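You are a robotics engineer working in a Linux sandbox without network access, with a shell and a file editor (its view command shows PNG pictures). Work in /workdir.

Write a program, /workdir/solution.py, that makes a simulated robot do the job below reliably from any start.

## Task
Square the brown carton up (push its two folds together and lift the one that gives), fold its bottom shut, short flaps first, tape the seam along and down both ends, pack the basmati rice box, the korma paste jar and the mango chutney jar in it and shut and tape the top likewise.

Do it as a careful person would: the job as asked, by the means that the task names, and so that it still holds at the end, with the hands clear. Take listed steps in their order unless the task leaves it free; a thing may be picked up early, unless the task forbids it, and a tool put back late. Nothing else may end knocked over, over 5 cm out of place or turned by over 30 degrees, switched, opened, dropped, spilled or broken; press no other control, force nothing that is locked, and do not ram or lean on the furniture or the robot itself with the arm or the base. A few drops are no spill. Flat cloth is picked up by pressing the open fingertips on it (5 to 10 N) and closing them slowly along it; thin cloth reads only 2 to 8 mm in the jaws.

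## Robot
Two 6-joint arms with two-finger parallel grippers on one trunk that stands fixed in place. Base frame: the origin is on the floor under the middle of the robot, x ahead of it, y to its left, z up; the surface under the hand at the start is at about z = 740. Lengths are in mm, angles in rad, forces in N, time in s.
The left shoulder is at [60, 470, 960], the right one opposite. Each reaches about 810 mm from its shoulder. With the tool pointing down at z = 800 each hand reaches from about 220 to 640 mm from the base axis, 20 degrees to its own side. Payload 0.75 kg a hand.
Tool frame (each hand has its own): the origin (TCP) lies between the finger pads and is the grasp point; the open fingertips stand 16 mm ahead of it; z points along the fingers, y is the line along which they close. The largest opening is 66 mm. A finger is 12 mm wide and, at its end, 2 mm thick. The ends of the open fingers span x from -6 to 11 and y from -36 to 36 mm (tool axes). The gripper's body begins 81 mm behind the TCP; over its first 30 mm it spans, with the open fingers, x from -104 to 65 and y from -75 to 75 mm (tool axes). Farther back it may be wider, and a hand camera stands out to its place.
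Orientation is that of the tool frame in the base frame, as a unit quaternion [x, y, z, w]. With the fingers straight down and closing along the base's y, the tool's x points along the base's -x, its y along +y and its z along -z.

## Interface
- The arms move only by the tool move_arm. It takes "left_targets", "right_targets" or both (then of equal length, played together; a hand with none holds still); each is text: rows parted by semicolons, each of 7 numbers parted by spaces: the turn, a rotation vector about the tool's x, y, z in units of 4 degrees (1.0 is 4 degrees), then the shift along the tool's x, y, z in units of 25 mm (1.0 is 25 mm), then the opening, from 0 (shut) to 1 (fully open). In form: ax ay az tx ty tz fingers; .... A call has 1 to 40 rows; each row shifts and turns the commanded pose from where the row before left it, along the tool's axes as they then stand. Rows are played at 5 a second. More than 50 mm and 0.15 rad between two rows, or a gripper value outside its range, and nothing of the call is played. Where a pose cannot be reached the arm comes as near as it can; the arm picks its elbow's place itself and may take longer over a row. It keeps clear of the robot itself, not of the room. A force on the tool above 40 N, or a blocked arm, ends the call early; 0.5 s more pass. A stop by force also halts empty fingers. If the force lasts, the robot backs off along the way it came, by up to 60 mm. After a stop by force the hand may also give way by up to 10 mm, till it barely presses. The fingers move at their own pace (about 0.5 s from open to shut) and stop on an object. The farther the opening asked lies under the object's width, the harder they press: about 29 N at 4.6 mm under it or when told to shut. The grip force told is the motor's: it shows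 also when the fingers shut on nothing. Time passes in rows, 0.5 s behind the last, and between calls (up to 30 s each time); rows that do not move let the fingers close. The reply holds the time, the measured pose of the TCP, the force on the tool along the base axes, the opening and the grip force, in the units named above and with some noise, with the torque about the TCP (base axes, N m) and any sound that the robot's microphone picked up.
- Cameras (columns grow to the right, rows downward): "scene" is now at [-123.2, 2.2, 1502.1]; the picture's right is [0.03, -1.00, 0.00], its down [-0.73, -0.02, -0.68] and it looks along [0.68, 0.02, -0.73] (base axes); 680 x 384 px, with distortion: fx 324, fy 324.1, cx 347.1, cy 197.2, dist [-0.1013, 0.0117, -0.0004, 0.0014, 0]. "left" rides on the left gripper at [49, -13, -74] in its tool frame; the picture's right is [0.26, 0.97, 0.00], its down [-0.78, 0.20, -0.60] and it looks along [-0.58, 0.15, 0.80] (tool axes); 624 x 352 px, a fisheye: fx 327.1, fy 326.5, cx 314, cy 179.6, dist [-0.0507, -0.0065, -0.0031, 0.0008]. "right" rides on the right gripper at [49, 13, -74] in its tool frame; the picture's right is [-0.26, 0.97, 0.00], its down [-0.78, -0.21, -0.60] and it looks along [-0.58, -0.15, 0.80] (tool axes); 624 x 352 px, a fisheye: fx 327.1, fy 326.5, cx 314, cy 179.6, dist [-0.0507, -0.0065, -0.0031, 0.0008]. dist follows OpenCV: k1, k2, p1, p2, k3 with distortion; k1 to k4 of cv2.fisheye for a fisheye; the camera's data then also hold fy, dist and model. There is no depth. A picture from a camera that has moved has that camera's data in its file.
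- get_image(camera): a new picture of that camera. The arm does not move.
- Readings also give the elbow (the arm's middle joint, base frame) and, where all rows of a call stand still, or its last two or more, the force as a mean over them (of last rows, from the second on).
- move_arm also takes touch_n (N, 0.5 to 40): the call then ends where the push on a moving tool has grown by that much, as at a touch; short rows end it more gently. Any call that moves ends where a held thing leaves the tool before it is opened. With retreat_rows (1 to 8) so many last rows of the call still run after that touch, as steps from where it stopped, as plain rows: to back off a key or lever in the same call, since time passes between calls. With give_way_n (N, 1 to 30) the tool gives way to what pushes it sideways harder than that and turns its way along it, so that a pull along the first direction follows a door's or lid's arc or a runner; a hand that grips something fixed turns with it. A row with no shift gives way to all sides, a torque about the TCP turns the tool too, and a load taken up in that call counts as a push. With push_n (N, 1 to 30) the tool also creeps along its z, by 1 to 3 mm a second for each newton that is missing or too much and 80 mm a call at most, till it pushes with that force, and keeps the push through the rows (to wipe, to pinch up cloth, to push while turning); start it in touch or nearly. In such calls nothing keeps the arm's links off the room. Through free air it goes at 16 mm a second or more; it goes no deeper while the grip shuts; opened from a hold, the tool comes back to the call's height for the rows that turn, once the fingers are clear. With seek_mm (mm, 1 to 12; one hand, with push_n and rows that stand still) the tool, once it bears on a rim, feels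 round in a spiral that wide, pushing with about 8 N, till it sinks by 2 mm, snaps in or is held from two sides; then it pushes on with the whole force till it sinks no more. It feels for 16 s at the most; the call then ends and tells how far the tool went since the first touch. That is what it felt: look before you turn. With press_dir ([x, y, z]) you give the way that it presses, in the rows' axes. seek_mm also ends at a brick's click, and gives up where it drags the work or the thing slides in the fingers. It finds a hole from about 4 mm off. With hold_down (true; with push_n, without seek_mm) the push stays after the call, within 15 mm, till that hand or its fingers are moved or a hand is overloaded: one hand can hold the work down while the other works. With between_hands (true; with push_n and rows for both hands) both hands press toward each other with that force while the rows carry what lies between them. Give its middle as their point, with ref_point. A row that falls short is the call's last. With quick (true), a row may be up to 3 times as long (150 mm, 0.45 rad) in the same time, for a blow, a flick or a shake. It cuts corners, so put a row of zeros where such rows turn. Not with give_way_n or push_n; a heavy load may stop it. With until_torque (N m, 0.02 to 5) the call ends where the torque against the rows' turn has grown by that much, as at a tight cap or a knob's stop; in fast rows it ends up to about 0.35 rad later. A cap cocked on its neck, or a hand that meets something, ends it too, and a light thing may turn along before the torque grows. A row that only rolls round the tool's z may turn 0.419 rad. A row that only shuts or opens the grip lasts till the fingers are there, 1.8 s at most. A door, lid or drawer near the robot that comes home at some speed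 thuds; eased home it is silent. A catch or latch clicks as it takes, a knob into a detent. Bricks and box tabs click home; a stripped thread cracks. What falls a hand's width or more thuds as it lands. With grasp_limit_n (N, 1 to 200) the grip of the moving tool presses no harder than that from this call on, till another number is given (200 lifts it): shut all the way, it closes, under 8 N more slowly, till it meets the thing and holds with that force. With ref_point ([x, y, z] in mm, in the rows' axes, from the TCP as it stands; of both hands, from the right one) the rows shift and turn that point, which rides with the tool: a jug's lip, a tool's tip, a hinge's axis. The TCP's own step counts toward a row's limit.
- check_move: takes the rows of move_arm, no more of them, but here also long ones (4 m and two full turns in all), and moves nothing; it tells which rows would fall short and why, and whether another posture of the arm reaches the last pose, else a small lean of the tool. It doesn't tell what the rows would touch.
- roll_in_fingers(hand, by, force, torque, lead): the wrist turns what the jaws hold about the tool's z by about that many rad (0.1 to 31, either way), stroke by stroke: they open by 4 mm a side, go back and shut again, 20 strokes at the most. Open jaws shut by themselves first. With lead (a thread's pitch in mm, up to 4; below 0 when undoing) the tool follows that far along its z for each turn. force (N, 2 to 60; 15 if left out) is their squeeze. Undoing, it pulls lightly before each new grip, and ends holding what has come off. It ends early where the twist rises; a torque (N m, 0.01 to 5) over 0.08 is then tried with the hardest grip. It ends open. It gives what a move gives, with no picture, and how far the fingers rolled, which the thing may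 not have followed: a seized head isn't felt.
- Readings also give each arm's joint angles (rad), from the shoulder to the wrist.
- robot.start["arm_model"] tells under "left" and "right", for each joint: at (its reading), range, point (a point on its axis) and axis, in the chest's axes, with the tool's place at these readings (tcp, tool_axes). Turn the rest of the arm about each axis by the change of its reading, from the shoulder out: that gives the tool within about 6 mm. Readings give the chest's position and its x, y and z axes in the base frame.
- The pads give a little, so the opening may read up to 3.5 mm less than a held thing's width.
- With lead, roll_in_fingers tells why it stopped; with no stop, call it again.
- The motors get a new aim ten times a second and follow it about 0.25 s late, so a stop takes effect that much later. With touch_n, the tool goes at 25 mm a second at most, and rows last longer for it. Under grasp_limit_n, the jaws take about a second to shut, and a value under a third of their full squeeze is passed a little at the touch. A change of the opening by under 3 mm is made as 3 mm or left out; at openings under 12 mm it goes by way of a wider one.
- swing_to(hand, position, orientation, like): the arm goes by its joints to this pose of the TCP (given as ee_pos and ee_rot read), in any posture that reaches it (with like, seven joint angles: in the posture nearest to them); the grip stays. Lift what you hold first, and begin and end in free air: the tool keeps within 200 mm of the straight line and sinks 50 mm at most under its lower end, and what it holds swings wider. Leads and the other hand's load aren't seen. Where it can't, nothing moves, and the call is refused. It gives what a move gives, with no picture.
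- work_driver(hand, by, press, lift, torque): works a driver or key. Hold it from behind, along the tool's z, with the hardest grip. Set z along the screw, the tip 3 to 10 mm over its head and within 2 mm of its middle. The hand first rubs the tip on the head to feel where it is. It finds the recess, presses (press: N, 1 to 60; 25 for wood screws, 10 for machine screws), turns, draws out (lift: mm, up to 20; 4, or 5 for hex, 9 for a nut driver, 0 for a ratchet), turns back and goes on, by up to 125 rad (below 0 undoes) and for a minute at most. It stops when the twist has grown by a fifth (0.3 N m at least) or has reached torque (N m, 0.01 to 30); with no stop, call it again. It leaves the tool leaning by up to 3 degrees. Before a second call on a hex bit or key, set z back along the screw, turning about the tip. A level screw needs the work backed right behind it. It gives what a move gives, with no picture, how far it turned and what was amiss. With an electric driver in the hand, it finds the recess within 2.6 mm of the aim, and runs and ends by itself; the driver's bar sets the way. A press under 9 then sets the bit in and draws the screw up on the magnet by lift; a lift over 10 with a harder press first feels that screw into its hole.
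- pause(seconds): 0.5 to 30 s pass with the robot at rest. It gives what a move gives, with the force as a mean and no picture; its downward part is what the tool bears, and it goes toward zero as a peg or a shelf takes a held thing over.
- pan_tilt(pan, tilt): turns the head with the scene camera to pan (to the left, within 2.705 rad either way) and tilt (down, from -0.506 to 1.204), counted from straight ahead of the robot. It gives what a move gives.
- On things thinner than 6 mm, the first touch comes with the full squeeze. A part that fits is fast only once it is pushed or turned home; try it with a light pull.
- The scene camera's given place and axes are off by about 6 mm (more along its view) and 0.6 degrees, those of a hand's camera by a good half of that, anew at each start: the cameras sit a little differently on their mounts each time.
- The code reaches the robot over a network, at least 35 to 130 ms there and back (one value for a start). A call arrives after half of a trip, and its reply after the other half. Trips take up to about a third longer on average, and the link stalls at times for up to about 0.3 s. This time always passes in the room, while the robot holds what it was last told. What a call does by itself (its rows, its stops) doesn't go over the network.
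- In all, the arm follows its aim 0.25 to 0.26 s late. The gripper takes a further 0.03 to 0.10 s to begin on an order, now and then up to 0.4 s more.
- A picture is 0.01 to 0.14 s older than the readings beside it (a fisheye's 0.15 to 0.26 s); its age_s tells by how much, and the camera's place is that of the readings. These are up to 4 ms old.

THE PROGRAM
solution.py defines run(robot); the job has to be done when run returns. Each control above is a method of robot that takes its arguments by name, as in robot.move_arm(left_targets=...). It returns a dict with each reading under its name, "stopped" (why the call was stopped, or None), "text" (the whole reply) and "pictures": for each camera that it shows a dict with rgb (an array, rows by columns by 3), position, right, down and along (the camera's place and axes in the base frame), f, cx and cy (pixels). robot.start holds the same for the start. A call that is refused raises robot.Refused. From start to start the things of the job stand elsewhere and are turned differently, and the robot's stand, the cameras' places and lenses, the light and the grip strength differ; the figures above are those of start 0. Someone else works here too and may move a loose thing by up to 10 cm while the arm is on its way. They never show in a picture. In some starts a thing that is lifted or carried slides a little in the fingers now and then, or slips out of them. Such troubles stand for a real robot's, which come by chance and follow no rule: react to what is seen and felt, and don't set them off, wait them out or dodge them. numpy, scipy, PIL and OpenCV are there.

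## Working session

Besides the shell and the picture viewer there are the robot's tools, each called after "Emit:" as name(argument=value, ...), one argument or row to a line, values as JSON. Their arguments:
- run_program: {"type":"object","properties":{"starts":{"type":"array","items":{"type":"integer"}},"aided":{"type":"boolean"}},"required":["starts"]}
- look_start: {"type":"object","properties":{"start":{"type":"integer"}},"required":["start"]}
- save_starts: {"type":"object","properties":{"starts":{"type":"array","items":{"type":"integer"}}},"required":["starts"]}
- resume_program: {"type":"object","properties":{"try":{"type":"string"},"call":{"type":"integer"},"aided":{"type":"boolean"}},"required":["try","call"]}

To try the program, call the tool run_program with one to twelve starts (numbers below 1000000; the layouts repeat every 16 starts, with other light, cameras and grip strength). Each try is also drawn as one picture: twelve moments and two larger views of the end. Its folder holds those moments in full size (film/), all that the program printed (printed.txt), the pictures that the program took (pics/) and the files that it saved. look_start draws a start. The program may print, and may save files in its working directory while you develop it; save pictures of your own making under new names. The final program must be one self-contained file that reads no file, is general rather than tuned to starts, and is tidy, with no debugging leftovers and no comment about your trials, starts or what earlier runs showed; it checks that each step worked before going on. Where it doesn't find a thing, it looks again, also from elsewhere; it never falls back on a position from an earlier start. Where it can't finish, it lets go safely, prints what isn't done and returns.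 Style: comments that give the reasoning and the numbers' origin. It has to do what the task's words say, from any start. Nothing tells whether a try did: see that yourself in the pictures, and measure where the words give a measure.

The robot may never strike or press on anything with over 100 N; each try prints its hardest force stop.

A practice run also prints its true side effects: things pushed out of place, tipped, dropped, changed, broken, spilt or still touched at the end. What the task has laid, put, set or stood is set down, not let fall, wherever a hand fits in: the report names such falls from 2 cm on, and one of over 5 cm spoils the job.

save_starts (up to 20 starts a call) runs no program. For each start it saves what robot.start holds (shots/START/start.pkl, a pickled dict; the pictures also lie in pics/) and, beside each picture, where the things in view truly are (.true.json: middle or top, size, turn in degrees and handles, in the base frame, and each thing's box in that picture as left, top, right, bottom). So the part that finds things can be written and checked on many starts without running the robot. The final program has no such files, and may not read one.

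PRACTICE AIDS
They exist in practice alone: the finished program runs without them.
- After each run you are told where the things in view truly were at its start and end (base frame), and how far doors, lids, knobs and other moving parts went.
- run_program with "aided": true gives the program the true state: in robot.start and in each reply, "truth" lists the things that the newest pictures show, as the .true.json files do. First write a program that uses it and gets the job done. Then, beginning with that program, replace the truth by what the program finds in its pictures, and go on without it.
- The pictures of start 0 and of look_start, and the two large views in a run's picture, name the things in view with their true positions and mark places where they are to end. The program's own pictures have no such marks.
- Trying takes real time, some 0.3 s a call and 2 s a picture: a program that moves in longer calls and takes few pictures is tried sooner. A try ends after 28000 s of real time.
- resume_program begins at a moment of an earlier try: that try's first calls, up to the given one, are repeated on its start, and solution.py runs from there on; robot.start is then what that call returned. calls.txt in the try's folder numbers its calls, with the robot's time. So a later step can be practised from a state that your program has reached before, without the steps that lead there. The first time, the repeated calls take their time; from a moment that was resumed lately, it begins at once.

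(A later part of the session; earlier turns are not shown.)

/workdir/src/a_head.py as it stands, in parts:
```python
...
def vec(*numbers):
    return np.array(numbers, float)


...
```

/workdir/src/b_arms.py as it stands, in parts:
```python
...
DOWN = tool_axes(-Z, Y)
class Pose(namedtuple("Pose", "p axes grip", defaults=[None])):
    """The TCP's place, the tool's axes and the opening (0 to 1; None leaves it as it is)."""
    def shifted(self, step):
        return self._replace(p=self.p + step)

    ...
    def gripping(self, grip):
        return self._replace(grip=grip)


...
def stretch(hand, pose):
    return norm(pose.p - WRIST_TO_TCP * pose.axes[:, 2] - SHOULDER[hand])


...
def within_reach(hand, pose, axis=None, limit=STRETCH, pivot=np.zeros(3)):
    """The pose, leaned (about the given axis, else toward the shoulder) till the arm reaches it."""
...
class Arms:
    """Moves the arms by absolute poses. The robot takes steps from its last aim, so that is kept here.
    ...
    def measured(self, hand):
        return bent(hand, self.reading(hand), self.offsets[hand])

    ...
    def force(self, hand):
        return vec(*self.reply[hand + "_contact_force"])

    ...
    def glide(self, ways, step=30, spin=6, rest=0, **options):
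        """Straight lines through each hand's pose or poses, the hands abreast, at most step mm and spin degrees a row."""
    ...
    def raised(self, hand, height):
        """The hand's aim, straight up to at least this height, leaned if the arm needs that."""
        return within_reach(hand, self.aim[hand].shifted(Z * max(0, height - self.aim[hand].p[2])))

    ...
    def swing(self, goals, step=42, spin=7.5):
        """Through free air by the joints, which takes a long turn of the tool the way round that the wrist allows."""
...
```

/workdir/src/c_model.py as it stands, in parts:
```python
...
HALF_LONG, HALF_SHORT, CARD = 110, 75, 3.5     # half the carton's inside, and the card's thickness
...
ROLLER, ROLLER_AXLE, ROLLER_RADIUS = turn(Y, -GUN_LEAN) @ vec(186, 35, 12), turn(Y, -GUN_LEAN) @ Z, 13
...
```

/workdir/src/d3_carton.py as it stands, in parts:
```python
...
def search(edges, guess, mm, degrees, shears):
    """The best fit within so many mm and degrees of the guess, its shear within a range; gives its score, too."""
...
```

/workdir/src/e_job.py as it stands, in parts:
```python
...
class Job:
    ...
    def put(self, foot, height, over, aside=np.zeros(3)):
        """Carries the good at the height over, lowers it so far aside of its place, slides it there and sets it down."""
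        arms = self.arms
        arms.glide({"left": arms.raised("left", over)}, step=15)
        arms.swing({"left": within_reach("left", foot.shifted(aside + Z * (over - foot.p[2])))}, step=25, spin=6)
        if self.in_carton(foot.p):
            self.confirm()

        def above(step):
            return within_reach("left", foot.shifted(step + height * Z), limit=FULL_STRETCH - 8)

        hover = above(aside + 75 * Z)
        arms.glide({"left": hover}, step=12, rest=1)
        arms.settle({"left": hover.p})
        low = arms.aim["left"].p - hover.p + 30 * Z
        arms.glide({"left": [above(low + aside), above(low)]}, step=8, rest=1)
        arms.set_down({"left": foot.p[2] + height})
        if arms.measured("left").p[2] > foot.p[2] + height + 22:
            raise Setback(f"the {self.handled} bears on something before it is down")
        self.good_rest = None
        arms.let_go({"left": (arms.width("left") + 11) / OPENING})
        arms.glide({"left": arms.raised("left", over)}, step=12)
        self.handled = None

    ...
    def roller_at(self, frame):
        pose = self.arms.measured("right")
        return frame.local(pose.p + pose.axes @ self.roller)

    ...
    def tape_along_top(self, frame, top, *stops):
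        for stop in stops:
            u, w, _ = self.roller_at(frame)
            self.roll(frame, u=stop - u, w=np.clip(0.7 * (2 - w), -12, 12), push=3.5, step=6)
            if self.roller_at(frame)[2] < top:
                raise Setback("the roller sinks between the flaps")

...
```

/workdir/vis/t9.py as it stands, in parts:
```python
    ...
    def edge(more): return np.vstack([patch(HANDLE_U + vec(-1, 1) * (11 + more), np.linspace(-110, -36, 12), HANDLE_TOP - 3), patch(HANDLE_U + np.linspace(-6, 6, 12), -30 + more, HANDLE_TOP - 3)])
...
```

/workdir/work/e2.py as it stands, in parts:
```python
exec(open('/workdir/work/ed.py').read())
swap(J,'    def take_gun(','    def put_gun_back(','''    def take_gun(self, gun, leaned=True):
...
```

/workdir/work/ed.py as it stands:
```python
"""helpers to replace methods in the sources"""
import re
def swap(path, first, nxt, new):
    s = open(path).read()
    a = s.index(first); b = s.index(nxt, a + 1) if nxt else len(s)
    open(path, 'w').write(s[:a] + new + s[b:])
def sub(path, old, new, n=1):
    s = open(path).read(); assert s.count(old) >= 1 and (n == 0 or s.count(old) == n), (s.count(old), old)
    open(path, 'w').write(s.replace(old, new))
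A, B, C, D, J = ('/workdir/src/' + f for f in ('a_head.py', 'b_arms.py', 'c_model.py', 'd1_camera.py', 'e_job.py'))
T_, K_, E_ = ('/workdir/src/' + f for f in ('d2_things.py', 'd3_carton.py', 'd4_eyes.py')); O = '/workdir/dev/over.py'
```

View /workdir/work/a.png

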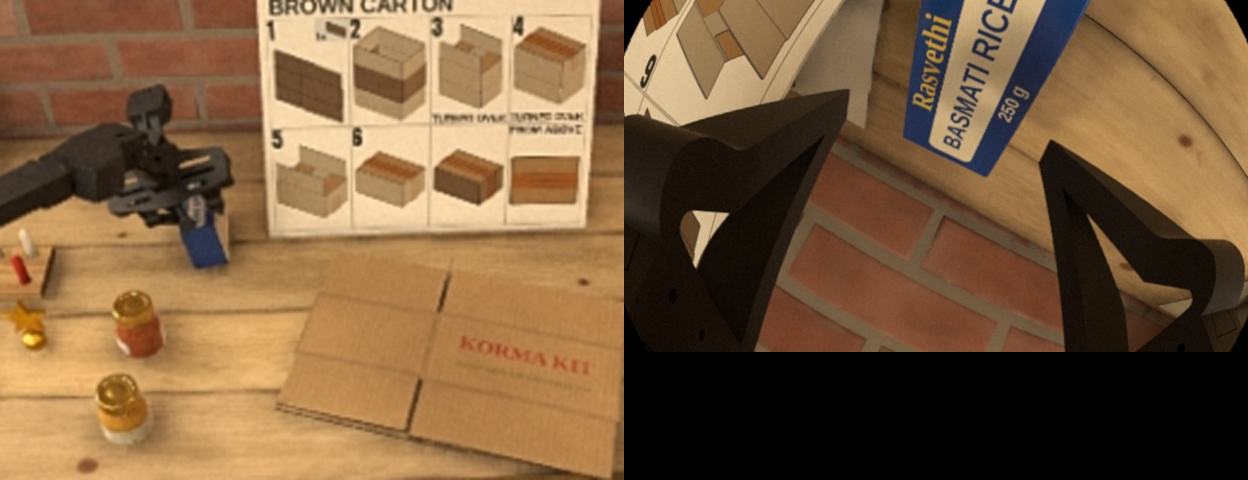

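```bash
cd /workdir && cat src/a_head.py src/b_arms.py > solution.py && cat >> solution.py <<'E'
def run(robot):
    a=Arms(robot); np.set_printoptions(precision=1,suppress=True); h='left'
    a.aim[h]=a.aim[h].gripping(0); low=a.aim[h].shifted(22*Z)
    def tell(*w): print(*w,a.measured(h).p,'F',a.force(h),'st',round(stretch(h,a.measured(h))),round(stretch(h,a.aim[h])),np.degrees(a.reply['left_joint angles'])[[1,3,5]])
    def go(name,pose,**k):
        try: a.glide({h:pose},**k); tell(name)
        except Setback as e: tell(name,str(e)[:30])
    for lim in (575,583,590):
        for step in (15,5):
            go('low',low,step=8,rest=1)
            go(f'lim {lim} step {step}',within_reach(h,low.shifted(100*Z),limit=lim),step=step)
    go('low',low,step=8,rest=1)
    for k in range(1,8): go(f'k{k}',within_reach(h,low.shifted(15*k*Z),limit=590),step=15)
E
```

```text
(no output)
```

Emit:
resume_program(
  try="164_start149",
  call=115,
)

```text
start 149: the program ran to its end; ended at 234 s after 20 calls; force stops 1, the hardest at 40 N; side effects: kit rice is still touched; picture: runs/168_start149/film.png
truly, at the start (base frame, mm): brown carton middle [477.0, -84.0, 742.0], turned -108.0 degrees; basmati rice box middle [664.0, 201.0, 773.0], turned -175.0 degrees; brown carton inside top [435.0, -70.0, 818.0], turned -108.0 degrees; korma paste jar middle [383.0, 107.0, 773.0], turned -79.0 degrees; mango chutney jar middle [548.0, 132.0, 773.0], turned 138.0 degrees; lid middle [383.0, 107.0, 802.0], turned -79.0 degrees; red tree stand middle [535.0, 710.0, 855.0], turned -90.0 degrees; brown carton front bottom flap middle [393.0, -57.0, 742.0], turned to 0.0 degrees (shut 90.0, open 0.0); brown carton left bottom flap middle [407.0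, -25.0, 748.0], turned to 0.0 degrees (shut 90.0, open 0.0); brown carton back bottom flap middle [347.0, -200.0, 751.0], turned to 0.0 degrees (shut 90.0, open 0.0); wooden bead middle [430.0, 530.0, 752.0], turned 90.0 degrees; brown carton left wall middle [488.0, -50.0, 748.0], turned to 2.0 degrees (shut 90.0, open 0.0); brown carton back wall middle [432.0, -227.0, 751.0], turned to 178.0 degrees (shut 90.0, open 0.0); wooden bead middle [430.0, 468.0, 752.0], turned 90.0 degrees; wooden bead middle [492.0, 499.0, 752.0], turned 90.0 degrees; lid middle [548.0, 132.0, 802.0], turned 138.0 degrees
truly, at the end (base frame, mm): basmati rice box middle [655.0, 151.0, 878.0], turned -176.0 degrees; brown carton inside top [435.0, -70.0, 818.0], turned -108.0 degrees; korma paste jar middle [372.0, 217.0, 773.0], turned -70.0 degrees; mango chutney jar middle [489.0, 215.0, 773.0], turned 142.0 degrees; lid middle [489.0, 215.0, 802.0], turned 142.0 degrees; white candle middle [627.0, 373.0, 773.0], turned 90.0 degrees; red candle middle [582.0, 373.0, 773.0], turned 90.0 degrees; gold star middle [495.0, 345.0, 777.0], turned -90.0 degrees; brown carton left top flap middle [569.0, -76.0, 748.0], turned to 0.0 degrees (shut 90.0, open 0.0); white candle middle [627.0, 418.0, 773.0], turned 90.0 degrees; white candle middle [582.0, 418.0, 773.0], turned 90.0 degrees; lid middle [372.0, 217.0, 802.0], turned -70.0 degrees; brown carton left wall middle [488.0, -50.0, 748.0], turned to 2.0 degrees (shut 90.0, open 0.0); carton leaflet middle [757.0, -140.0, 873.0], turned -90.0 degrees; brown carton front top flap middle [562.0, -111.0, 742.0], turned to 0.0 degrees (shut 90.0, open 0.0); candle holder middle [605.0, 440.0, 748.0], turned -90.0 degrees
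truly, parts that move: brown carton front bottom flap turns from 90 (shut) to 0 (open) degrees: 0 at the start, 0 to 0 on the way, 0 at the end; brown carton left bottom flap turns from 90 (shut) to 0 (open) degrees: 0 at the start, 0 to 0 on the way, 0 at the end; brown carton back bottom flap turns from 90 (shut) to 0 (open) degrees: 0 at the start, 0 to 0 on the way, 0 at the end; brown carton left wall turns from 90 (shut) to 0 (open) degrees: 2 at the start, 2 to 2 on the way, 2 at the end; brown carton back wall turns from 90 (shut) to 0 (open) degrees: 178 at the start, 178 to 178 on the way, 178 at the end; brown carton left top flap turns from 90 (shut) to 0 (open) degrees: 0 at the start, 0 to 0 on the way, 0 at the end; brown carton front top flap turns from 90 (shut) to 0 (open) degrees: 0 at the start, 0 to 0 on the way, 0 at the end
low [646.8 151.8 800.2] F [ 9.3 -3.8 -9.6] st 569 569 [57.5 51.4 41.6]
lim 575 step 15 [648.1 151.5 897.4] F [ 4.7 -3.  -9.3] st 573 574 [49.3 49.1 49.6]
low [650.6 149.3 824.8] F [-12.6   6.4   0.2] st 568 569 [55.2 51.7 41.5]
lim 575 step 5 [648.2 151.1 899.1] F [ 9.9 -5.3 -8.6] st 572 574 [49.  49.4 49.3]
low [650.8 150.7 823.2] F [-19.8  11.2  -0.6] st 569 569 [55.4 51.5 41.8]
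lim 583 step 15 [648.4 152.7 897.2] F [ 3.4 -0.5 -9.5] st 579 580 [51.  45.2 53.9]
low [653.3 148.9 828.9] F [-1.5  0.6  0.9] st 569 569 [55.1 51.3 41.4]
lim 583 step 5 [648.5 151.5 896.9] F [ 3.8 -3.1 -8.8] st 580 580 [51.2 44.9 54. ]
low [653.4 148.2 831. ] F [ 2.4 -1.3  1.3] st 569 569 [55.  51.2 41.3]
lim 590 step 15 [647.5 152.  897.5] F [ 4.  -1.8 -9.8] st 580 584 [51.1 44.8 54.5]
low [653.8 147.9 830.2] F [ 3.1 -2.2  1.2] st 569 569 [55.1 51.1 41.3]
lim 590 step 5 [647.6 152.2 896.7] F [ 2.6 -1.1 -9.5] st 580 584 [51.2 44.7 54.6]
low [654.1 148.  830.3] F [ 2.5 -0.6  1.6] st 570 569 [55.1 51.1 41.2]
k1 [650.6 149.8 828.1] F [11.8 -7.2 -5.6] st 569 570 [55.1 51.1 42.5]
k2 [646.1 152.8 826.4] F [  4.3  -2.2 -11.6] st 570 572 [55.  51.2 44.3]
k3 [646.5 152.8 842.1] F [ 1.8 -2.  -9.5] st 571 574 [53.8 50.4 46.2]
k4 [646.6 152.6 857.8] F [  2.2  -2.1 -10.1] st 573 576 [52.8 49.3 48.3]
k5 [647.1 152.7 872.2] F [  2.5  -1.5 -10.2] st 575 579 [52.  48.  50.4]
k6 [647.7 152.4 887.5] F [ 1.8 -1.7 -9. ] st 578 581 [51.4 46.1 52.8]
k7 [647.9 152.2 901.6] F [ 2.8 -2.  -9.2] st 581 585 [51.1 44.  55.3]
```

```bash
cd /workdir && cat src/a_head.py src/b_arms.py > solution.py && cat >> solution.py <<'E'
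def run(robot):
    print([l for l in robot.start['text'].split('\n') if 'stop' in l or 'left_ee_pos' in l])
    a=Arms(robot); np.set_printoptions(precision=1,suppress=True); h='left'
    a.aim[h]=a.aim[h].gripping(0); low=a.aim[h].shifted(22*Z)
    def tell(*w): print(*w,a.measured(h).p,'F',a.force(h),'st',round(stretch(h,a.measured(h))),round(stretch(h,a.aim[h])),np.degrees(a.reply['left_joint angles'])[[1,3,5]])
    def go(name,pose,**k):
        try: a.glide({h:pose},**k); name=='low' or tell(name)
        except Setback as e: tell(name,str(e)[:30])
    for lim in (570,566,560,545):
        for step in (15,5):
            go('low',low,step=8,rest=1)
            go(f'lim {lim} step {step}',within_reach(h,low.shifted(100*Z),limit=lim),step=step)
    go('low',low,step=8,rest=1)
    for k in range(1,8): go(f'k{k}',within_reach(h,low.shifted(15*k*Z),limit=569-k),step=15)
E
```

```text
(no output)
```

Emit:
resume_program(
  try="164_start149",
  call=115,
)

```text
start 149: the program ran to its end; ended at 243 s after 24 calls; force stops 3, the hardest at 40 N; side effects: kit rice is still touched; picture: runs/169_start149/film.png
truly, at the start (base frame, mm): brown carton middle [477.0, -84.0, 742.0], turned -108.0 degrees; basmati rice box middle [664.0, 201.0, 773.0], turned -175.0 degrees; brown carton inside top [435.0, -70.0, 818.0], turned -108.0 degrees; korma paste jar middle [383.0, 107.0, 773.0], turned -79.0 degrees; mango chutney jar middle [548.0, 132.0, 773.0], turned 138.0 degrees; lid middle [383.0, 107.0, 802.0], turned -79.0 degrees; red tree stand middle [535.0, 710.0, 855.0], turned -90.0 degrees; brown carton front bottom flap middle [393.0, -57.0, 742.0], turned to 0.0 degrees (shut 90.0, open 0.0); brown carton left bottom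 flap middle [407.0, -25.0, 748.0], turned to 0.0 degrees (shut 90.0, open 0.0); brown carton back bottom flap middle [347.0, -200.0, 751.0], turned to 0.0 degrees (shut 90.0, open 0.0); wooden bead middle [430.0, 530.0, 752.0], turned 90.0 degrees; brown carton left wall middle [488.0, -50.0, 748.0], turned to 2.0 degrees (shut 90.0, open 0.0); brown carton back wall middle [432.0, -227.0, 751.0], turned to 178.0 degrees (shut 90.0, open 0.0); wooden bead middle [430.0, 468.0, 752.0], turned 90.0 degrees; wooden bead middle [492.0, 499.0, 752.0], turned 90.0 degrees; lid middle [548.0, 132.0, 802.0], turned 138.0 degrees
truly, at the end (base frame, mm): basmati rice box middle [663.0, 147.0, 887.0], turned -177.0 degrees; brown carton inside top [435.0, -70.0, 818.0], turned -108.0 degrees; korma paste jar middle [372.0, 217.0, 773.0], turned -70.0 degrees; mango chutney jar middle [489.0, 215.0, 773.0], turned 142.0 degrees; lid middle [489.0, 215.0, 802.0], turned 142.0 degrees; white candle middle [627.0, 373.0, 773.0], turned 90.0 degrees; red candle middle [582.0, 373.0, 773.0], turned 90.0 degrees; gold star middle [495.0, 345.0, 777.0], turned -90.0 degrees; brown carton left top flap middle [569.0, -76.0, 748.0], turned to 0.0 degrees (shut 90.0, open 0.0); white candle middle [627.0, 418.0, 773.0], turned 90.0 degrees; white candle middle [582.0, 418.0, 773.0], turned 90.0 degrees; lid middle [372.0, 217.0, 802.0], turned -70.0 degrees; brown carton left wall middle [488.0, -50.0, 748.0], turned to 2.0 degrees (shut 90.0, open 0.0); carton leaflet middle [757.0, -140.0, 873.0], turned -90.0 degrees; brown carton front top flap middle [562.0, -111.0, 742.0], turned to 0.0 degrees (shut 90.0, open 0.0); candle holder middle [605.0, 440.0, 748.0], turned -90.0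 degrees
truly, parts that move: brown carton front bottom flap turns from 90 (shut) to 0 (open) degrees: 0 at the start, 0 to 0 on the way, 0 at the end; brown carton left bottom flap turns from 90 (shut) to 0 (open) degrees: 0 at the start, 0 to 0 on the way, 0 at the end; brown carton back bottom flap turns from 90 (shut) to 0 (open) degrees: 0 at the start, 0 to 0 on the way, 0 at the end; brown carton left wall turns from 90 (shut) to 0 (open) degrees: 2 at the start, 2 to 2 on the way, 2 at the end; brown carton back wall turns from 90 (shut) to 0 (open) degrees: 178 at the start, 178 to 178 on the way, 178 at the end; brown carton left top flap turns from 90 (shut) to 0 (open) degrees: 0 at the start, 0 to 0 on the way, 0 at the end; brown carton front top flap turns from 90 (shut) to 0 (open) degrees: 0 at the start, 0 to 0 on the way, 0 at the end
['left_ee_pos: [651.3, 149.5, 799.7]', 'stops so far: 2, the hardest at 40 N', 'stopped in row 4 (left hand): the force on the tool passed its limit at 40 N (the readings are from after the stop); the commanded pose is now the measured one']
lim 570 step 15 [648.8 151.1 900.4] F [ 9.3 -5.8 -7.6] st 566 567 [47.4 53.1 44.9]
lim 570 step 5 [647.7 150.5 897. ] F [  5.3  -2.8 -10.5] st 566 567 [47.7 52.9 45.3]
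lim 566 step 15 [648.1 151.4 899.8] F [ 7.1 -2.6 -8.5] st 562 564 [46.7 54.9 43. ]
lim 566 step 5 [648.2 151.1 898.9] F [ 7.  -4.7 -7.4] st 564 564 [47.  54.3 43.6]
lim 560 step 15 stopped in row 4 (left hand):  [642.4 155.  811.5] F [-12.3   7.7  -2.9] st 562 562 [54.7 54.8 40.5]
lim 560 step 5 [651.5 149.1 903.7] F [17.1 -8.6 -6.9] st 559 558 [45.9 56.6 39.5]
lim 545 step 15 stopped in row 4 (left hand):  [643.9 153.5 808.3] F [-9.3  4.9 -2.4] st 560 560 [54.7 55.9 37.9]
lim 545 step 5 [651.7 148.4 906.1] F [ 18.6 -11.1  -5.9] st 545 543 [43.4 62.9 30.7]
k1 [651.7 148.9 826.2] F [ 16.1 -10.1  -6.3] st 569 567 [55.3 51.2 41.7]
k2 [650.9 148.9 835.7] F [ 21.9 -11.9  -6.7] st 568 566 [54.  52.2 41.5]
k3 [651.  148.9 851. ] F [ 23.2 -12.7  -6.3] st 566 564 [52.2 53.1 41.5]
k4 [650.4 149.6 866.3] F [16.8 -9.2 -7.5] st 564 563 [50.3 54.1 41.4]
k5 [651.4 148.9 880.9] F [ 20.  -10.4  -7. ] st 563 563 [48.9 54.4 41.4]
k6 [651.1 148.7 895.2] F [ 19.4 -10.1  -5.7] st 563 562 [47.5 54.6 41.6]
k7 [652.2 149.3 910.3] F [ 22.7 -12.4  -3.7] st 560 559 [45.7 55.7 40.6]
```

```bash
cd /workdir && awk '$2>600 && $2<900 {printf "%s:%.1f%s ", $1,$2-p,($4=="move_arm"?"":substr($4,1,1))} {p=$2}' runs/164_start149/calls.txt; echo; echo; awk '$2>1210 {printf "%s:%.1f%s ", $1,$2-p,($4=="move_arm"?"":substr($4,1,1))} {p=$2}' runs/164_start149/calls.txt; echo; grep -h "passed its limit" runs/1[3-6][0-9]_*/log.txt 2>/dev/null | grep '!!' | sed 's/.*stopped in/ /; s/: the force.*::/ ::/' | sed 's/:[0-9]*//g' | sort | uniq -c | sort -rn | head -20
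```

```text
362:1.6 363:8.0 364:2.2 365:4.2 366:2.8 367:3.2 368:30.6p 369:3.7 370:2.8 371:2.1s 372:1.6s 373:0.1g 374:11.7 375:2.2 376:0.1g 377:6.1 378:2.2 379:2.0 380:2.8s 381:2.1s 382:0.1g 383:0.9g 384:4.2 385:2.9 386:1.0 387:0.1g 388:2.9 389:2.0 390:2.0 391:3.0 392:2.3s 393:1.8s 394:0.1g 395:0.7g 396:3.9 397:2.0 398:0.1g 399:0.4g 400:1.4 401:3.0 402:1.6 403:0.1g 404:5.9 405:2.2 406:0.1g 407:1.5 408:2.2 409:1.6 410:4.1 411:8.0 412:2.0 413:0.1g 414:2.0 415:3.2 416:1.2 417:2.4 418:1.8 419:2.4 420:3.0 421:0.1g 422:1.5 423:2.4 424:2.2 425:2.8 426:1.4 427:4.6 428:2.0 429:0.0g 430:0.3g 431:2.2 432:2.2 433:1.8 434:6.2 435:6.4 436:1.8 437:1.2 438:2.3 439:1.6 440:1.8 441:1.0 442:2.4 443:4.6 444:0.8s 445:4.9 446:3.0 447:2.0s 448:8.7 449:1.4 450:3.9 451:0.9 452:1.4 453:1.0 454:1.0 455:1.1 456:6.6 457:2.2 458:3.8 459:1.4 460:1.0 461:1.0 462:1.0 463:1.6 464:2.6 465:2.4s 466:0.8 467:0.8 468:0.8s 469:0.7s 470:0.1g 471:1.5g 472:0.4g 473:0.4g 474:5.0 475:0.1g 476:2.4s 477:0.2g 478:4.5 479:3.2 480:0.1g 

610:2.0s 611:0.1g 612:1.1g 613:0.1g 614:5.1 615:2.8 616:0.1g 617:2.8 618:1.5 619:2.0 620:3.1 621:2.3s 622:1.7s 623:0.1g 624:0.7g 625:3.8 626:2.0 627:0.1g 628:0.4g 629:1.3 630:3.0 631:1.6 632:0.1g 633:5.9 634:2.2 635:0.1g 636:1.5 637:2.2 638:1.6 639:4.0 640:8.0 641:2.0 642:0.1g 643:2.1 644:3.0 645:1.1 646:2.2 647:1.8 648:2.6 649:2.8 650:0.1g 651:1.3 652:2.4 653:2.2 654:2.8 655:1.4 656:4.6 657:2.0 658:0.0g 659:0.2g 660:2.3 661:2.3 662:1.8 663:6.4 664:6.4 665:1.8 666:1.0 667:2.5 668:1.0 669:1.4 670:1.8 671:2.4 672:4.6 673:0.8s 674:4.8 675:3.0 676:2.2s 677:8.0 678:3.8 679:1.0 680:1.2 681:1.0 682:1.0 683:1.0 684:1.0 685:1.6 686:2.6 687:2.3s 688:0.1g 689:0.6g 690:0.4g 691:0.4g 692:0.1g 693:5.1 694:0.1g 695:2.3s 
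      4   row 9 (right hand)  play < glide < fold_short_bottom
      3   row 5 (left hand)  play < glide < fold_short_bottom
      3   row 13 (left hand)  play < glide < fold_short_bottom
      2   row 7 (left hand)  play < glide < put < make_room
      2   row 30 (left hand)  play < glide < fold_top
      2   row 12 (right hand)  play < glide < fold_short_bottom
      2   row 11 (left hand)  play < glide < tip_up < right_good
      1   row 8 (left hand)  play < glide < trial < tipping
      1   row 6 (left hand)  play < glide < put < make_room
      1   row 5 (left hand)  play < glide < trial < tipping
      1   row 4 (left hand)  play < glide < trial < tipping
      1   row 3 (right hand)  play < glide < tape_down_left_end < tape
      1   row 3 (right hand)  play < glide < fold_short_bottom
      1   row 11 (right hand)  play < glide < fold_short_bottom
      1   row 10 (left hand)  play < glide < tip_up < right_good
      1   row 1 (right hand)  play < glide < grip < put_gun_back < tidy_gun
      1   row 1 (left hand)  play < glide < grip < wedge < tipping
```

```bash
cd /workdir && cat src/a_head.py src/b_arms.py > solution.py && cat >> solution.py <<'E'
def run(robot):
    a=Arms(robot); np.set_printoptions(precision=1,suppress=True); h='left'
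    a.aim[h]=a.aim[h].gripping(0); low=a.aim[h].shifted(22*Z)
    def tell(*w): print(*w,a.measured(h).p,'F',a.force(h),'st',round(stretch(h,a.measured(h))))
    def go(name,f,pose,**k):
        try: f({h:pose},**k); name=='' or tell(name)
        except Setback as e: tell(name,str(e)[:30])
    up=within_reach(h,low.shifted(110*Z),limit=570); go('up',a.glide,up,step=5)
    near=Pose(vec(380,230,935),DOWN)
    for step in (25,25,18,18,12,12,8):
        go(f'in {step}',a.swing,near,step=step,spin=6)
        go('',a.swing,up,step=12)
E
```

```text
(no output)
```

Emit:
resume_program(
  try="164_start149",
  call=115,
)

```text
start 149: the program ran to its end; ended at 280 s after 16 calls; force stops 1, the hardest at 40 N; side effects: kit rice is still touched; picture: runs/170_start149/film.png
truly, at the start (base frame, mm): brown carton middle [477.0, -84.0, 742.0], turned -108.0 degrees; basmati rice box middle [664.0, 201.0, 773.0], turned -175.0 degrees; brown carton inside top [435.0, -70.0, 818.0], turned -108.0 degrees; korma paste jar middle [383.0, 107.0, 773.0], turned -79.0 degrees; mango chutney jar middle [548.0, 132.0, 773.0], turned 138.0 degrees; lid middle [383.0, 107.0, 802.0], turned -79.0 degrees; red tree stand middle [535.0, 710.0, 855.0], turned -90.0 degrees; brown carton front bottom flap middle [393.0, -57.0, 742.0], turned to 0.0 degrees (shut 90.0, open 0.0); brown carton left bottom flap middle [407.0, -25.0, 748.0], turned to 0.0 degrees (shut 90.0, open 0.0); brown carton back bottom flap middle [347.0, -200.0, 751.0], turned to 0.0 degrees (shut 90.0, open 0.0); wooden bead middle [430.0, 530.0, 752.0], turned 90.0 degrees; brown carton left wall middle [488.0, -50.0, 748.0], turned to 2.0 degrees (shut 90.0, open 0.0);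 brown carton back wall middle [432.0, -227.0, 751.0], turned to 178.0 degrees (shut 90.0, open 0.0); wooden bead middle [430.0, 468.0, 752.0], turned 90.0 degrees; wooden bead middle [492.0, 499.0, 752.0], turned 90.0 degrees; lid middle [548.0, 132.0, 802.0], turned 138.0 degrees
truly, at the end (base frame, mm): basmati rice box middle [653.0, 152.0, 910.0], turned -175.0 degrees; brown carton inside top [435.0, -70.0, 818.0], turned -108.0 degrees; korma paste jar middle [372.0, 217.0, 773.0], turned -70.0 degrees; mango chutney jar middle [489.0, 215.0, 773.0], turned 142.0 degrees; lid middle [489.0, 215.0, 802.0], turned 142.0 degrees; white candle middle [627.0, 373.0, 773.0], turned 90.0 degrees; red candle middle [582.0, 373.0, 773.0], turned 90.0 degrees; gold star middle [495.0, 345.0, 777.0], turned -90.0 degrees; white candle middle [627.0, 418.0, 773.0], turned 90.0 degrees; brown carton left top flap middle [569.0, -76.0, 748.0], turned to 0.0 degrees (shut 90.0, open 0.0); lid middle [372.0, 217.0, 802.0], turned -70.0 degrees; white candle middle [582.0, 418.0, 773.0], turned 90.0 degrees; brown carton left wall middle [488.0, -50.0, 748.0], turned to 2.0 degrees (shut 90.0, open 0.0); carton leaflet middle [757.0, -140.0, 873.0], turned -90.0 degrees; brown carton front top flap middle [562.0, -111.0, 742.0], turned to 0.0 degrees (shut 90.0, open 0.0); candle holder middle [605.0, 440.0, 748.0], turned -90.0 degrees
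truly, parts that move: brown carton front bottom flap turns from 90 (shut) to 0 (open) degrees: 0 at the start, 0 to 0 on the way, 0 at the end; brown carton left bottom flap turns from 90 (shut) to 0 (open) degrees: 0 at the start, 0 to 0 on the way, 0 at the end; brown carton back bottom flap turns from 90 (shut) to 0 (open) degrees: 0 at the start, 0 to 0 on the way, 0 at the end; brown carton left wall turns from 90 (shut) to 0 (open) degrees: 2 at the start, 2 to 2 on the way, 2 at the end; brown carton back wall turns from 90 (shut) to 0 (open) degrees: 178 at the start, 178 to 178 on the way, 178 at the end; brown carton left top flap turns from 90 (shut) to 0 (open) degrees: 0 at the start, 0 to 0 on the way, 0 at the end; brown carton front top flap turns from 90 (shut) to 0 (open) degrees: 0 at the start, 0 to 0 on the way, 0 at the end
up [648.1 150.7 905.9] F [ 3.6 -1.1 -9.5] st 569
in 25 [381.7 228.6 929.8] F [11.1 -8.2 -4.4] st 435
in 25 [382.1 229.6 930.4] F [10.6 -6.7 -5.7] st 435
in 18 [380.4 229.6 929.9] F [11.  -6.6 -4.5] st 433
in 18 [381.6 228.9 930.3] F [10.  -8.2 -4. ] st 436
in 12 [379.1 229.8 930.6] F [10.2 -6.7 -4.9] st 432
in 12 [378.7 228.9 930. ] F [10.7 -7.4 -4.4] st 433
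in 8 [379.5 231.  929.8] F [12.1 -7.3 -5. ] st 431
```

```bash
cd /workdir && python3 - <<'E'
exec(open('/workdir/work/ed.py').read())
sub(J,'''        arms.glide({"left": arms.raised("left", over)}, step=15)
        arms.swing({"left": within_reach("left", foot''','''        # On a nearly straight arm, the joints' friction in a brisk lift can read as over 40 N.
        arms.glide({"left": arms.raised("left", over)}, step=15 if stretch("left", arms.aim["left"]) < 540 else 5)
        arms.swing({"left": within_reach("left", foot''')
E
awk '$2>380 {printf "%s:%.1f%s ", $1,$2-p,($4=="move_arm"?"":substr($4,1,1))} {p=$2}' runs/164_start140/calls.txt; echo; grep -n "def roller" -A32 src/d4_eyes.py src/d2_things.py | cut -d- -f3- | head -90; grep -n "ROLLER\|TAPE_DOWN" src/c_model.py
```

```text
183:1.1 184:3.0 185:1.6 186:0.0g 187:5.9 188:2.4 189:0.1g 190:1.3 191:2.2 192:1.6 193:4.0 194:8.0 195:2.0 196:0.0g 197:2.1 198:2.9 199:1.2 200:2.2 201:1.9 202:2.4 203:3.0 204:0.0g 205:1.2 206:2.4 207:2.2 208:2.7 209:1.4 210:4.6 211:2.0 212:0.0g 213:0.2g 214:2.2 215:2.2 216:1.5 217:8.6 218:1.4 219:3.8 220:1.5 221:1.0 222:1.0 223:1.0 224:0.9 225:1.6 226:2.5 227:2.3s 228:2.4 229:0.7 230:1.9s 231:0.7s 232:0.1g 233:1.4g 234:0.3g 235:0.4g 236:5.0 237:0.0g 238:2.4s 239:0.1g 240:3.9 241:1.9 242:0.1g 243:0.3g 244:1.3 245:3.0 246:1.6 247:0.0g 248:7.0 249:2.3 250:0.1g 251:1.6 252:0.9 253:2.2 254:1.8 255:3.9 256:8.1 257:1.9 258:0.1g 259:2.2 260:3.0 261:1.1 262:1.0 263:2.6 264:1.7 265:2.2 266:3.1 267:0.0g 268:1.2 269:2.4 270:2.2 271:2.7 272:1.4 273:4.6 274:2.0 275:0.0g 276:0.2g 277:2.2 278:2.2 279:1.7 280:6.2 281:6.2 282:1.8 283:1.1 284:2.4 285:1.0 286:1.3 287:1.4 288:1.0 289:2.3 290:4.4 291:0.8s 292:4.6 293:3.0 294:2.0s 295:8.6 296:1.4 297:3.7 298:1.0 299:1.2 300:1.0 301:0.9 302:1.0 303:0.9 304:1.6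 305:2.6 306:2.1s 307:0.1g 308:0.6g 309:0.3g 310:0.4g 311:5.0 312:0.0g 313:2.4s 314:0.1g 315:4.5 316:3.2 317:0.0g 318:2.9 319:6.4 320:2.8 321:1.7 322:2.6 323:2.4s 324:1.6s 325:0.1g 326:3.1 327:1.8 328:0.0g 329:2.0 330:1.6 331:4.1 332:5.2 333:1.8 334:2.3 335:1.7s 336:0.0g 337:6.4 338:2.4 339:4.8 340:2.3 341:2.4 342:2.2s 343:1.5s 344:0.0g 345:7.8 346:2.3 347:4.8 348:2.6 349:2.4 350:1.6s 351:2.6s 352:0.1g 353:0.7g 354:2.5 355:2.4 356:0.0g 357:1.2 358:1.8 359:1.1 360:1.6 361:3.6 362:3.7 363:0.0g 364:3.5 365:1.0 366:2.1 367:1.2 368:1.0 369:0.9 370:1.0 371:1.8 372:4.1 373:2.0s 374:0.1g 375:0.4g 376:3.1 377:2.4 378:0.0g 379:1.1 380:1.8 381:1.1 382:1.6 383:3.6 384:3.6 385:0.0g 386:3.4 387:1.0 388:3.0 389:1.0 390:0.9 391:1.0 392:0.9 393:1.0 394:1.0 395:0.9 396:1.0 397:1.0 398:1.7 399:4.4 400:2.0s 401:0.1g 402:0.3g 403:1.2 404:2.4 405:0.1g 406:0.8 407:1.8 408:1.2 409:1.5 410:3.6 411:5.0 412:0.0g 413:3.5 414:0.9 415:3.4 416:1.0 417:1.0 418:0.9 419:1.0 420:0.9 421:1.0 422:1.0 423:0.9 424:1.0 425:1.0 426:1.7 427:4.4 428:2.2s 429:0.1g 430:0.4g 431:5.8 432:2.4 433:0.0g 434:5.5 435:1.8 436:3.4 437:30.5p 438:3.6 439:2.8 440:1.5s 441:3.0 442:2.4 443:6.8 444:3.1 445:2.1s 446:4.2 447:2.3 448:6.8 449:2.4 450:2.2 451:2.7s 452:2.0s 453:0.0g 454:1.2g 455:0.0g 456:5.1 457:2.8 458:1.1 459:0.1g 460:2.9 461:1.3 462:2.0 463:3.0 464:2.3s 465:1.7s 466:0.1g 467:0.5g 468:3.9 469:1.9 470:0.1g 471:0.3g 472:1.3 473:3.0 474:1.5 475:0.1g 476:5.9 477:2.2 478:0.0g 479:1.6 480:1.0 481:2.1 482:1.6 483:4.0 484:8.0 485:2.0 486:0.0g 487:2.2 488:3.2 489:1.2 490:0.9 491:2.4 492:1.8 493:2.1 494:3.1 495:0.1g 496:2.4 497:2.2 498:2.7 499:1.4 500:4.6 501:1.9 502:0.1g 503:0.2g 504:2.2 505:2.2 506:1.7 507:6.2 508:6.2 509:1.7 510:1.0 511:2.6 512:1.2 513:0.9 514:1.4 515:1.2 516:2.3 517:4.6 518:0.8s 519:4.4 520:3.0 521:2.1s 522:8.0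 523:3.8 524:1.0 525:1.1 526:1.0 527:1.0 528:0.9 529:1.0 530:1.6 531:2.5 532:2.2s 533:0.0g 534:0.6g 535:0.4g 536:0.3g 537:0.0g 538:5.1 539:0.1g 540:2.3s 
src/d4_eyes.py:118:    def roller(self, guess, along):
        """The roller in the right tool's axes."""
        view, hand = self.view(), self.arms.measured("right")
        lying = hand.axes @ turn(Y, -GUN_LEAN)
        score, seen = roller_in(view, lying[:, (1, 0, 2)] * (-1, 1, -1), hand.p + hand.axes @ guess, along)
        return hand.axes.T @ (seen - hand.p) if score > 0.3 else guess

    def tape_on(self, carton):
        """The share of the seam under tape, and its lengths down both ends; the right hand looks behind the carton."""
        view = self.view()
        if tape_along(view, carton) < 0.5:
            return 0, 0, 0
        pose = Pose(carton.frame.at(-205, -15, HINGE[carton.stance] + 60), turn(Z, carton.frame.psi + 90) @ DOWN, 1)
        self.arms.swing({"right": within_reach("right", pose)})
        behind = self.view("right", 0.3)
        behind.eye -= offset_in(behind, carton._replace(flaps=SHUT[carton.stance]))
        self.arms.put_at("right", HOME["right"])
        return tape_along(view, carton), tape_down(view, carton, 1), tape_down(behind, carton, -1)

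src/d2_things.py:232:def roller_in(view, axes, roller, along):
    """The held gun's roller: a small black end beside the foot of a band of tape. Gives a score of about 1, too.

    Between the flat pads the gun can slide along itself, by so many mm at most, and swing along the roller's axle.
    """
    tape = coloured(tints(view), ORANGE)
    dark = np.minimum(cv2.morphologyEx(np.log(view.rgb[..., 0] + 20), cv2.MORPH_BLACKHAT, np.ones((9, 9))), 1.2)
    band = np.linspace(-18, 18, 5)
    parts = ((dark, np.vstack([arc(7, 27, count=8), arc(3, 27, count=4)])), (-0.5 * dark, arc(12, 41, count=8)),
             (0.3 * tape, patch(0, (-6, 2, 8), band)), (-0.3 * tape, patch(0, (18, 22), band)))

    def score(shifts):
        return sum(view.sample(image, roller + points @ axes.T + (shifts @ axes.T[1:])[:, None]).mean(-1)
                   for image, points in parts) - ((shifts / (5 * along, 70)) ** 2).sum(1)

    fit, best = climb(score, lattice((0, 0), (along, 40), (along // 2, 20)), (2, 2), 2)
    return fit, roller + best @ axes.T[1:]


def room_in(view, name, goods):
    """A function that tells how far points on the table are from anything but bare pine and the good of that name."""
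    step, (x0, y0) = 3, (120, -60)
    x, y = np.mgrid[x0:760:step, y0:640:step]
    table = np.dstack([x, y, np.full(x.shape, TABLE)])
    tint = view.sample(tints(view), table)
    bright = view.sample(np.log(blurred(view.rgb[..., 1], 0.6) + 10), table)
    # Wooden things have the table's colour, but unlike its grain, their edges also run away from the robot.
    edgy = abs(cv2.Sobel(blurred(bright, 1), cv2.CV_32F, 1, 0, scale=1 / 8))
    # Where the light is too much for the camera, pine looks pale, too.
    pale = (tint.sum(-1) < -0.3) & (view.sample(view.rgb[..., 0], table) < 245)
    taken = (tint.sum(-1) > 0.33) | pale | (edgy > 0.055) | (bright < np.median(bright) - 1)
    # The red candles stand in a holder of pine, which reaches some 25 mm beyond them.
    taken |= ndimage.binary_dilation(coloured(tint, RED) > 0.5, iterations=8)
48:ROLLER, ROLLER_AXLE, ROLLER_RADIUS = turn(Y, -GUN_LEAN) @ vec(186, 35, 12), turn(Y, -GUN_LEAN) @ Z, 13
52:TAPE_DOWN = 52                                 # the roller's way down each end; the tape reaches some 15 mm farther
```

```bash
cd /workdir && python3 - <<'E'
exec(open('/workdir/work/ed.py').read())
sub(J,'''            if self.roller_at(frame)[2] < top:
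''','''            # At the very end it may already dip over the edge.
            if self.roller_at(frame)[2] < top and stop < HALF_LONG - ROLLER_RADIUS:
''')
E
grep -n "HALF_LONG" src/c_model.py; grep -n "tape_on\|^== " runs/163_start131/log.txt | tail -8 | cut -c1-160; ls runs/163_start131/p | tail -32 | tr '\n' ' '; cat work/pk.py | head -5; P=runs/163_start131/p; python3 work/pk.py work/a.png 2.2 3 $P/409s.pkl:260,130,450,310 $P/417s.pkl:260,130,450,310 $P/426s.pkl:260,130,450,310 $P/455s.pkl:260,130,450,310 $(ls $P/*s.pkl | tail -1):260,130,450,310
```

```text
6:HALF_LONG, HALF_SHORT, CARD = 110, 75, 3.5     # half the carton's inside, and the card's thickness
429:== 20 tape @377 t=834 real 1062
512:== 21 tidy_gun @454 t=1003 real 1321
519:   [459] tape_on 0.0s: (0, 0, 0)
520:== 22 tape @456 t=1003 real 1325
593:== 23 tidy_gun @524 t=1150 real 1546
602:   [532] tape_on 0.2s: (np.float64(1.0), 68, 68)
603:== 24 note_tape @526 t=1159 real 1554
605:== done @ 532 real 1554
395l.pkl 399.true 399s.pkl 402r.pkl 409s.pkl 417s.pkl 425.true 425s.pkl 426s.pkl 455s.pkl 456s.pkl 457s.pkl 458s.pkl 459s.pkl 460s.pkl 463.true 463s.pkl 464l.pkl 468.true 468s.pkl 471r.pkl 478s.pkl 486s.pkl 494.true 494s.pkl 495s.pkl 525s.pkl 526s.pkl 527s.pkl 528s.pkl 529s.pkl 531r.pkl # pk.py out scale cols files... : montage of pickled pictures
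import sys,pickle,numpy as np,cv2
out,sc,cols=sys.argv[1],float(sys.argv[2]),int(sys.argv[3]); ims=[]
for f in sys.argv[4:]:
    crop=None
```

View /workdir/work/a.png

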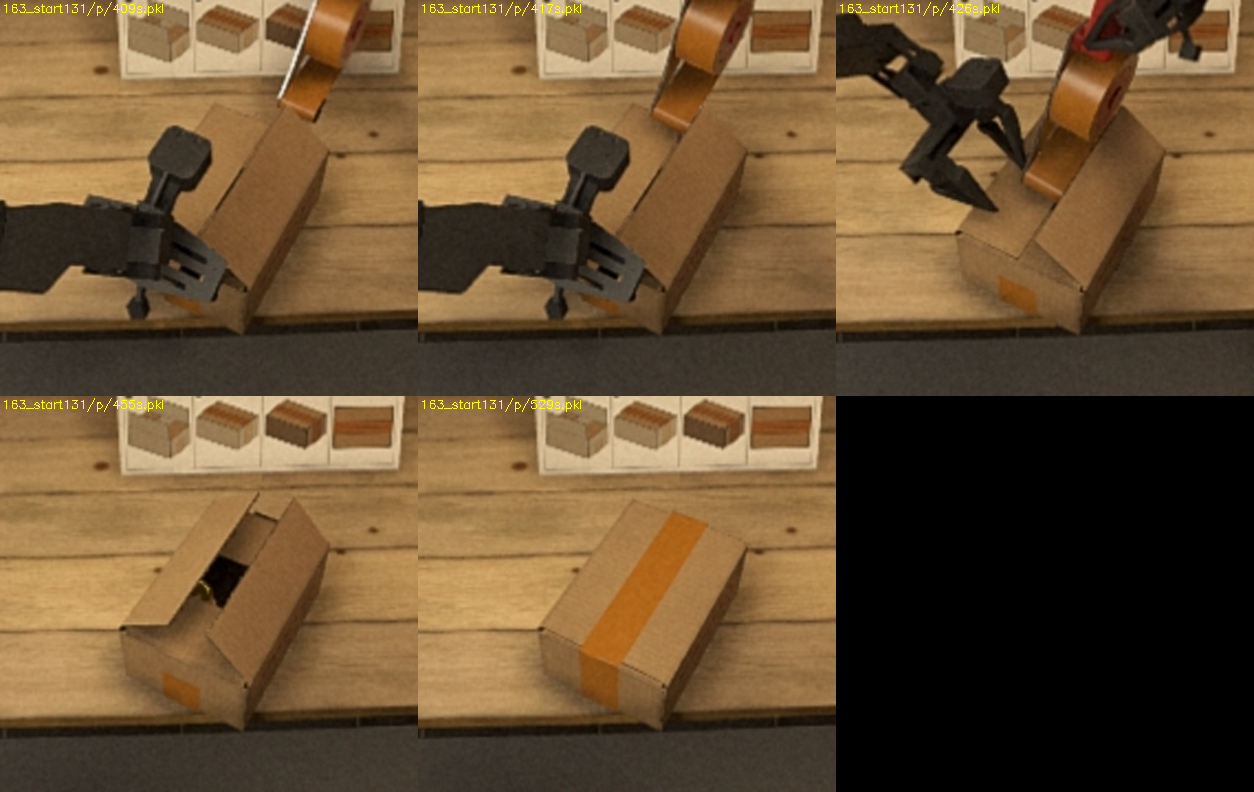

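```bash
cd /workdir && grep -n "def carton_under_hand" -A8 src/d4_eyes.py; grep -n "def offset_in" -A22 src/d3_carton.py; grep -n "carton_under_hand" src/e_job.py; python3 - <<'E'
import glob,re,numpy as np,collections
D=collections.defaultdict(list)
for f in glob.glob('/workdir/runs/1[4-6][0-9]_*/log.txt'):
    st=None
    for l in open(f):
        if l.startswith('== '): st=l.split()[2]
        m=re.search(r'carton_under_hand [\d.]+s: \[ ?(\S+) +(\S+) ?\]',l)
        if m: D[st].append((float(m[1]),float(m[2]),f.split('/')[3]))
for k,v in D.items():
    a=np.array([x[:2] for x in v]); print(k,len(a),a.mean(0).round(1),a.std(0).round(1),[x for x in v if max(abs(x[0]),abs(x[1]))>15])
E
```

```text
71:    def carton_under_hand(self, hand, carton):
72-        """The carton's frame as that hand's own camera sees it, which is the right one to aim that hand by."""
73-        return Frame(carton.frame.c + offset_in(self.view(hand, 0.3), carton), carton.frame.psi)
74-
75-    def goods(self, names, last):
76-        view = self.goods_view = self.view()
77-        return {name: self.find(name, "left", rice_in if name == RICE else lambda v: jar_in(v, name, last.get(name)), 0.5, view)
78-                for name in names}
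79-
152:def offset_in(view, carton):
153-    """How far from its known place a hand's camera sees the carton."""
154-    edges, known = Edges(view), (*carton.frame.c[:2], carton.frame.psi, 0)
155-    _, place = climb(lambda places: match(edges, carton, places, edges.coarse, 6),
156-                     lattice(known, (28, 28, 0, 12), (7, 7, 0, 2)), (3, 3, 2, 4), 2)
157-    return (place - known)[[0, 1, 3]]
158-
159-
160-def tape_down(view, carton, end):
161-    """How far the tape runs down an end wall (1: left, -1: right), as a strip more vivid than the card beside it."""
162-    w, depth = np.meshgrid(np.arange(-60, 61, 2), np.arange(14, 70, 2))
163-    wall = carton.frame.at(end * (HALF_LONG + CARD), w[..., None], HINGE[carton.stance] - depth[..., None])
164-    vivid = view.sample(tints(view), wall).sum(-1)
165-    taped = (vivid > np.percentile(vivid, 30, axis=1, keepdims=True) + 0.13).sum(1) >= 15
166-    return 12 + 2 * int(np.cumprod(taped).sum()) if taped[0] else 0
167-
168-
169-def tape_along(view, carton):
170-    """The share of the seam that has tape on both its sides. Glare changes the tape's hue, but it stays more vivid than card."""
171-    u, w = np.meshgrid(np.linspace(-100, 100, 41), (-4, 4, -52, 52), indexing="ij")
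172-    vivid = view.sample(tints(view), carton.frame.at(u[..., None], w[..., None], HINGE[carton.stance] + 2)).sum(-1)
173-    return (vivid[:, :2].min(1) > max(0, *np.median(vivid[:, 2:], 0)) + 0.35).mean()
952:        arms.settle({"left": over(self.eyes.carton_under_hand("left", self.carton)).p})
tape 74 [-1.9  1.7] [9.6 1.4] [(-21.2, 1.7, '163_start137'), (31.6, 2.5, '163_start133'), (36.3, 3.6, '163_start131'), (33.8, 1.4, '157_start111'), (30.5, 3.0, '163_start138'), (29.5, 3.8, '157_start115')]
```

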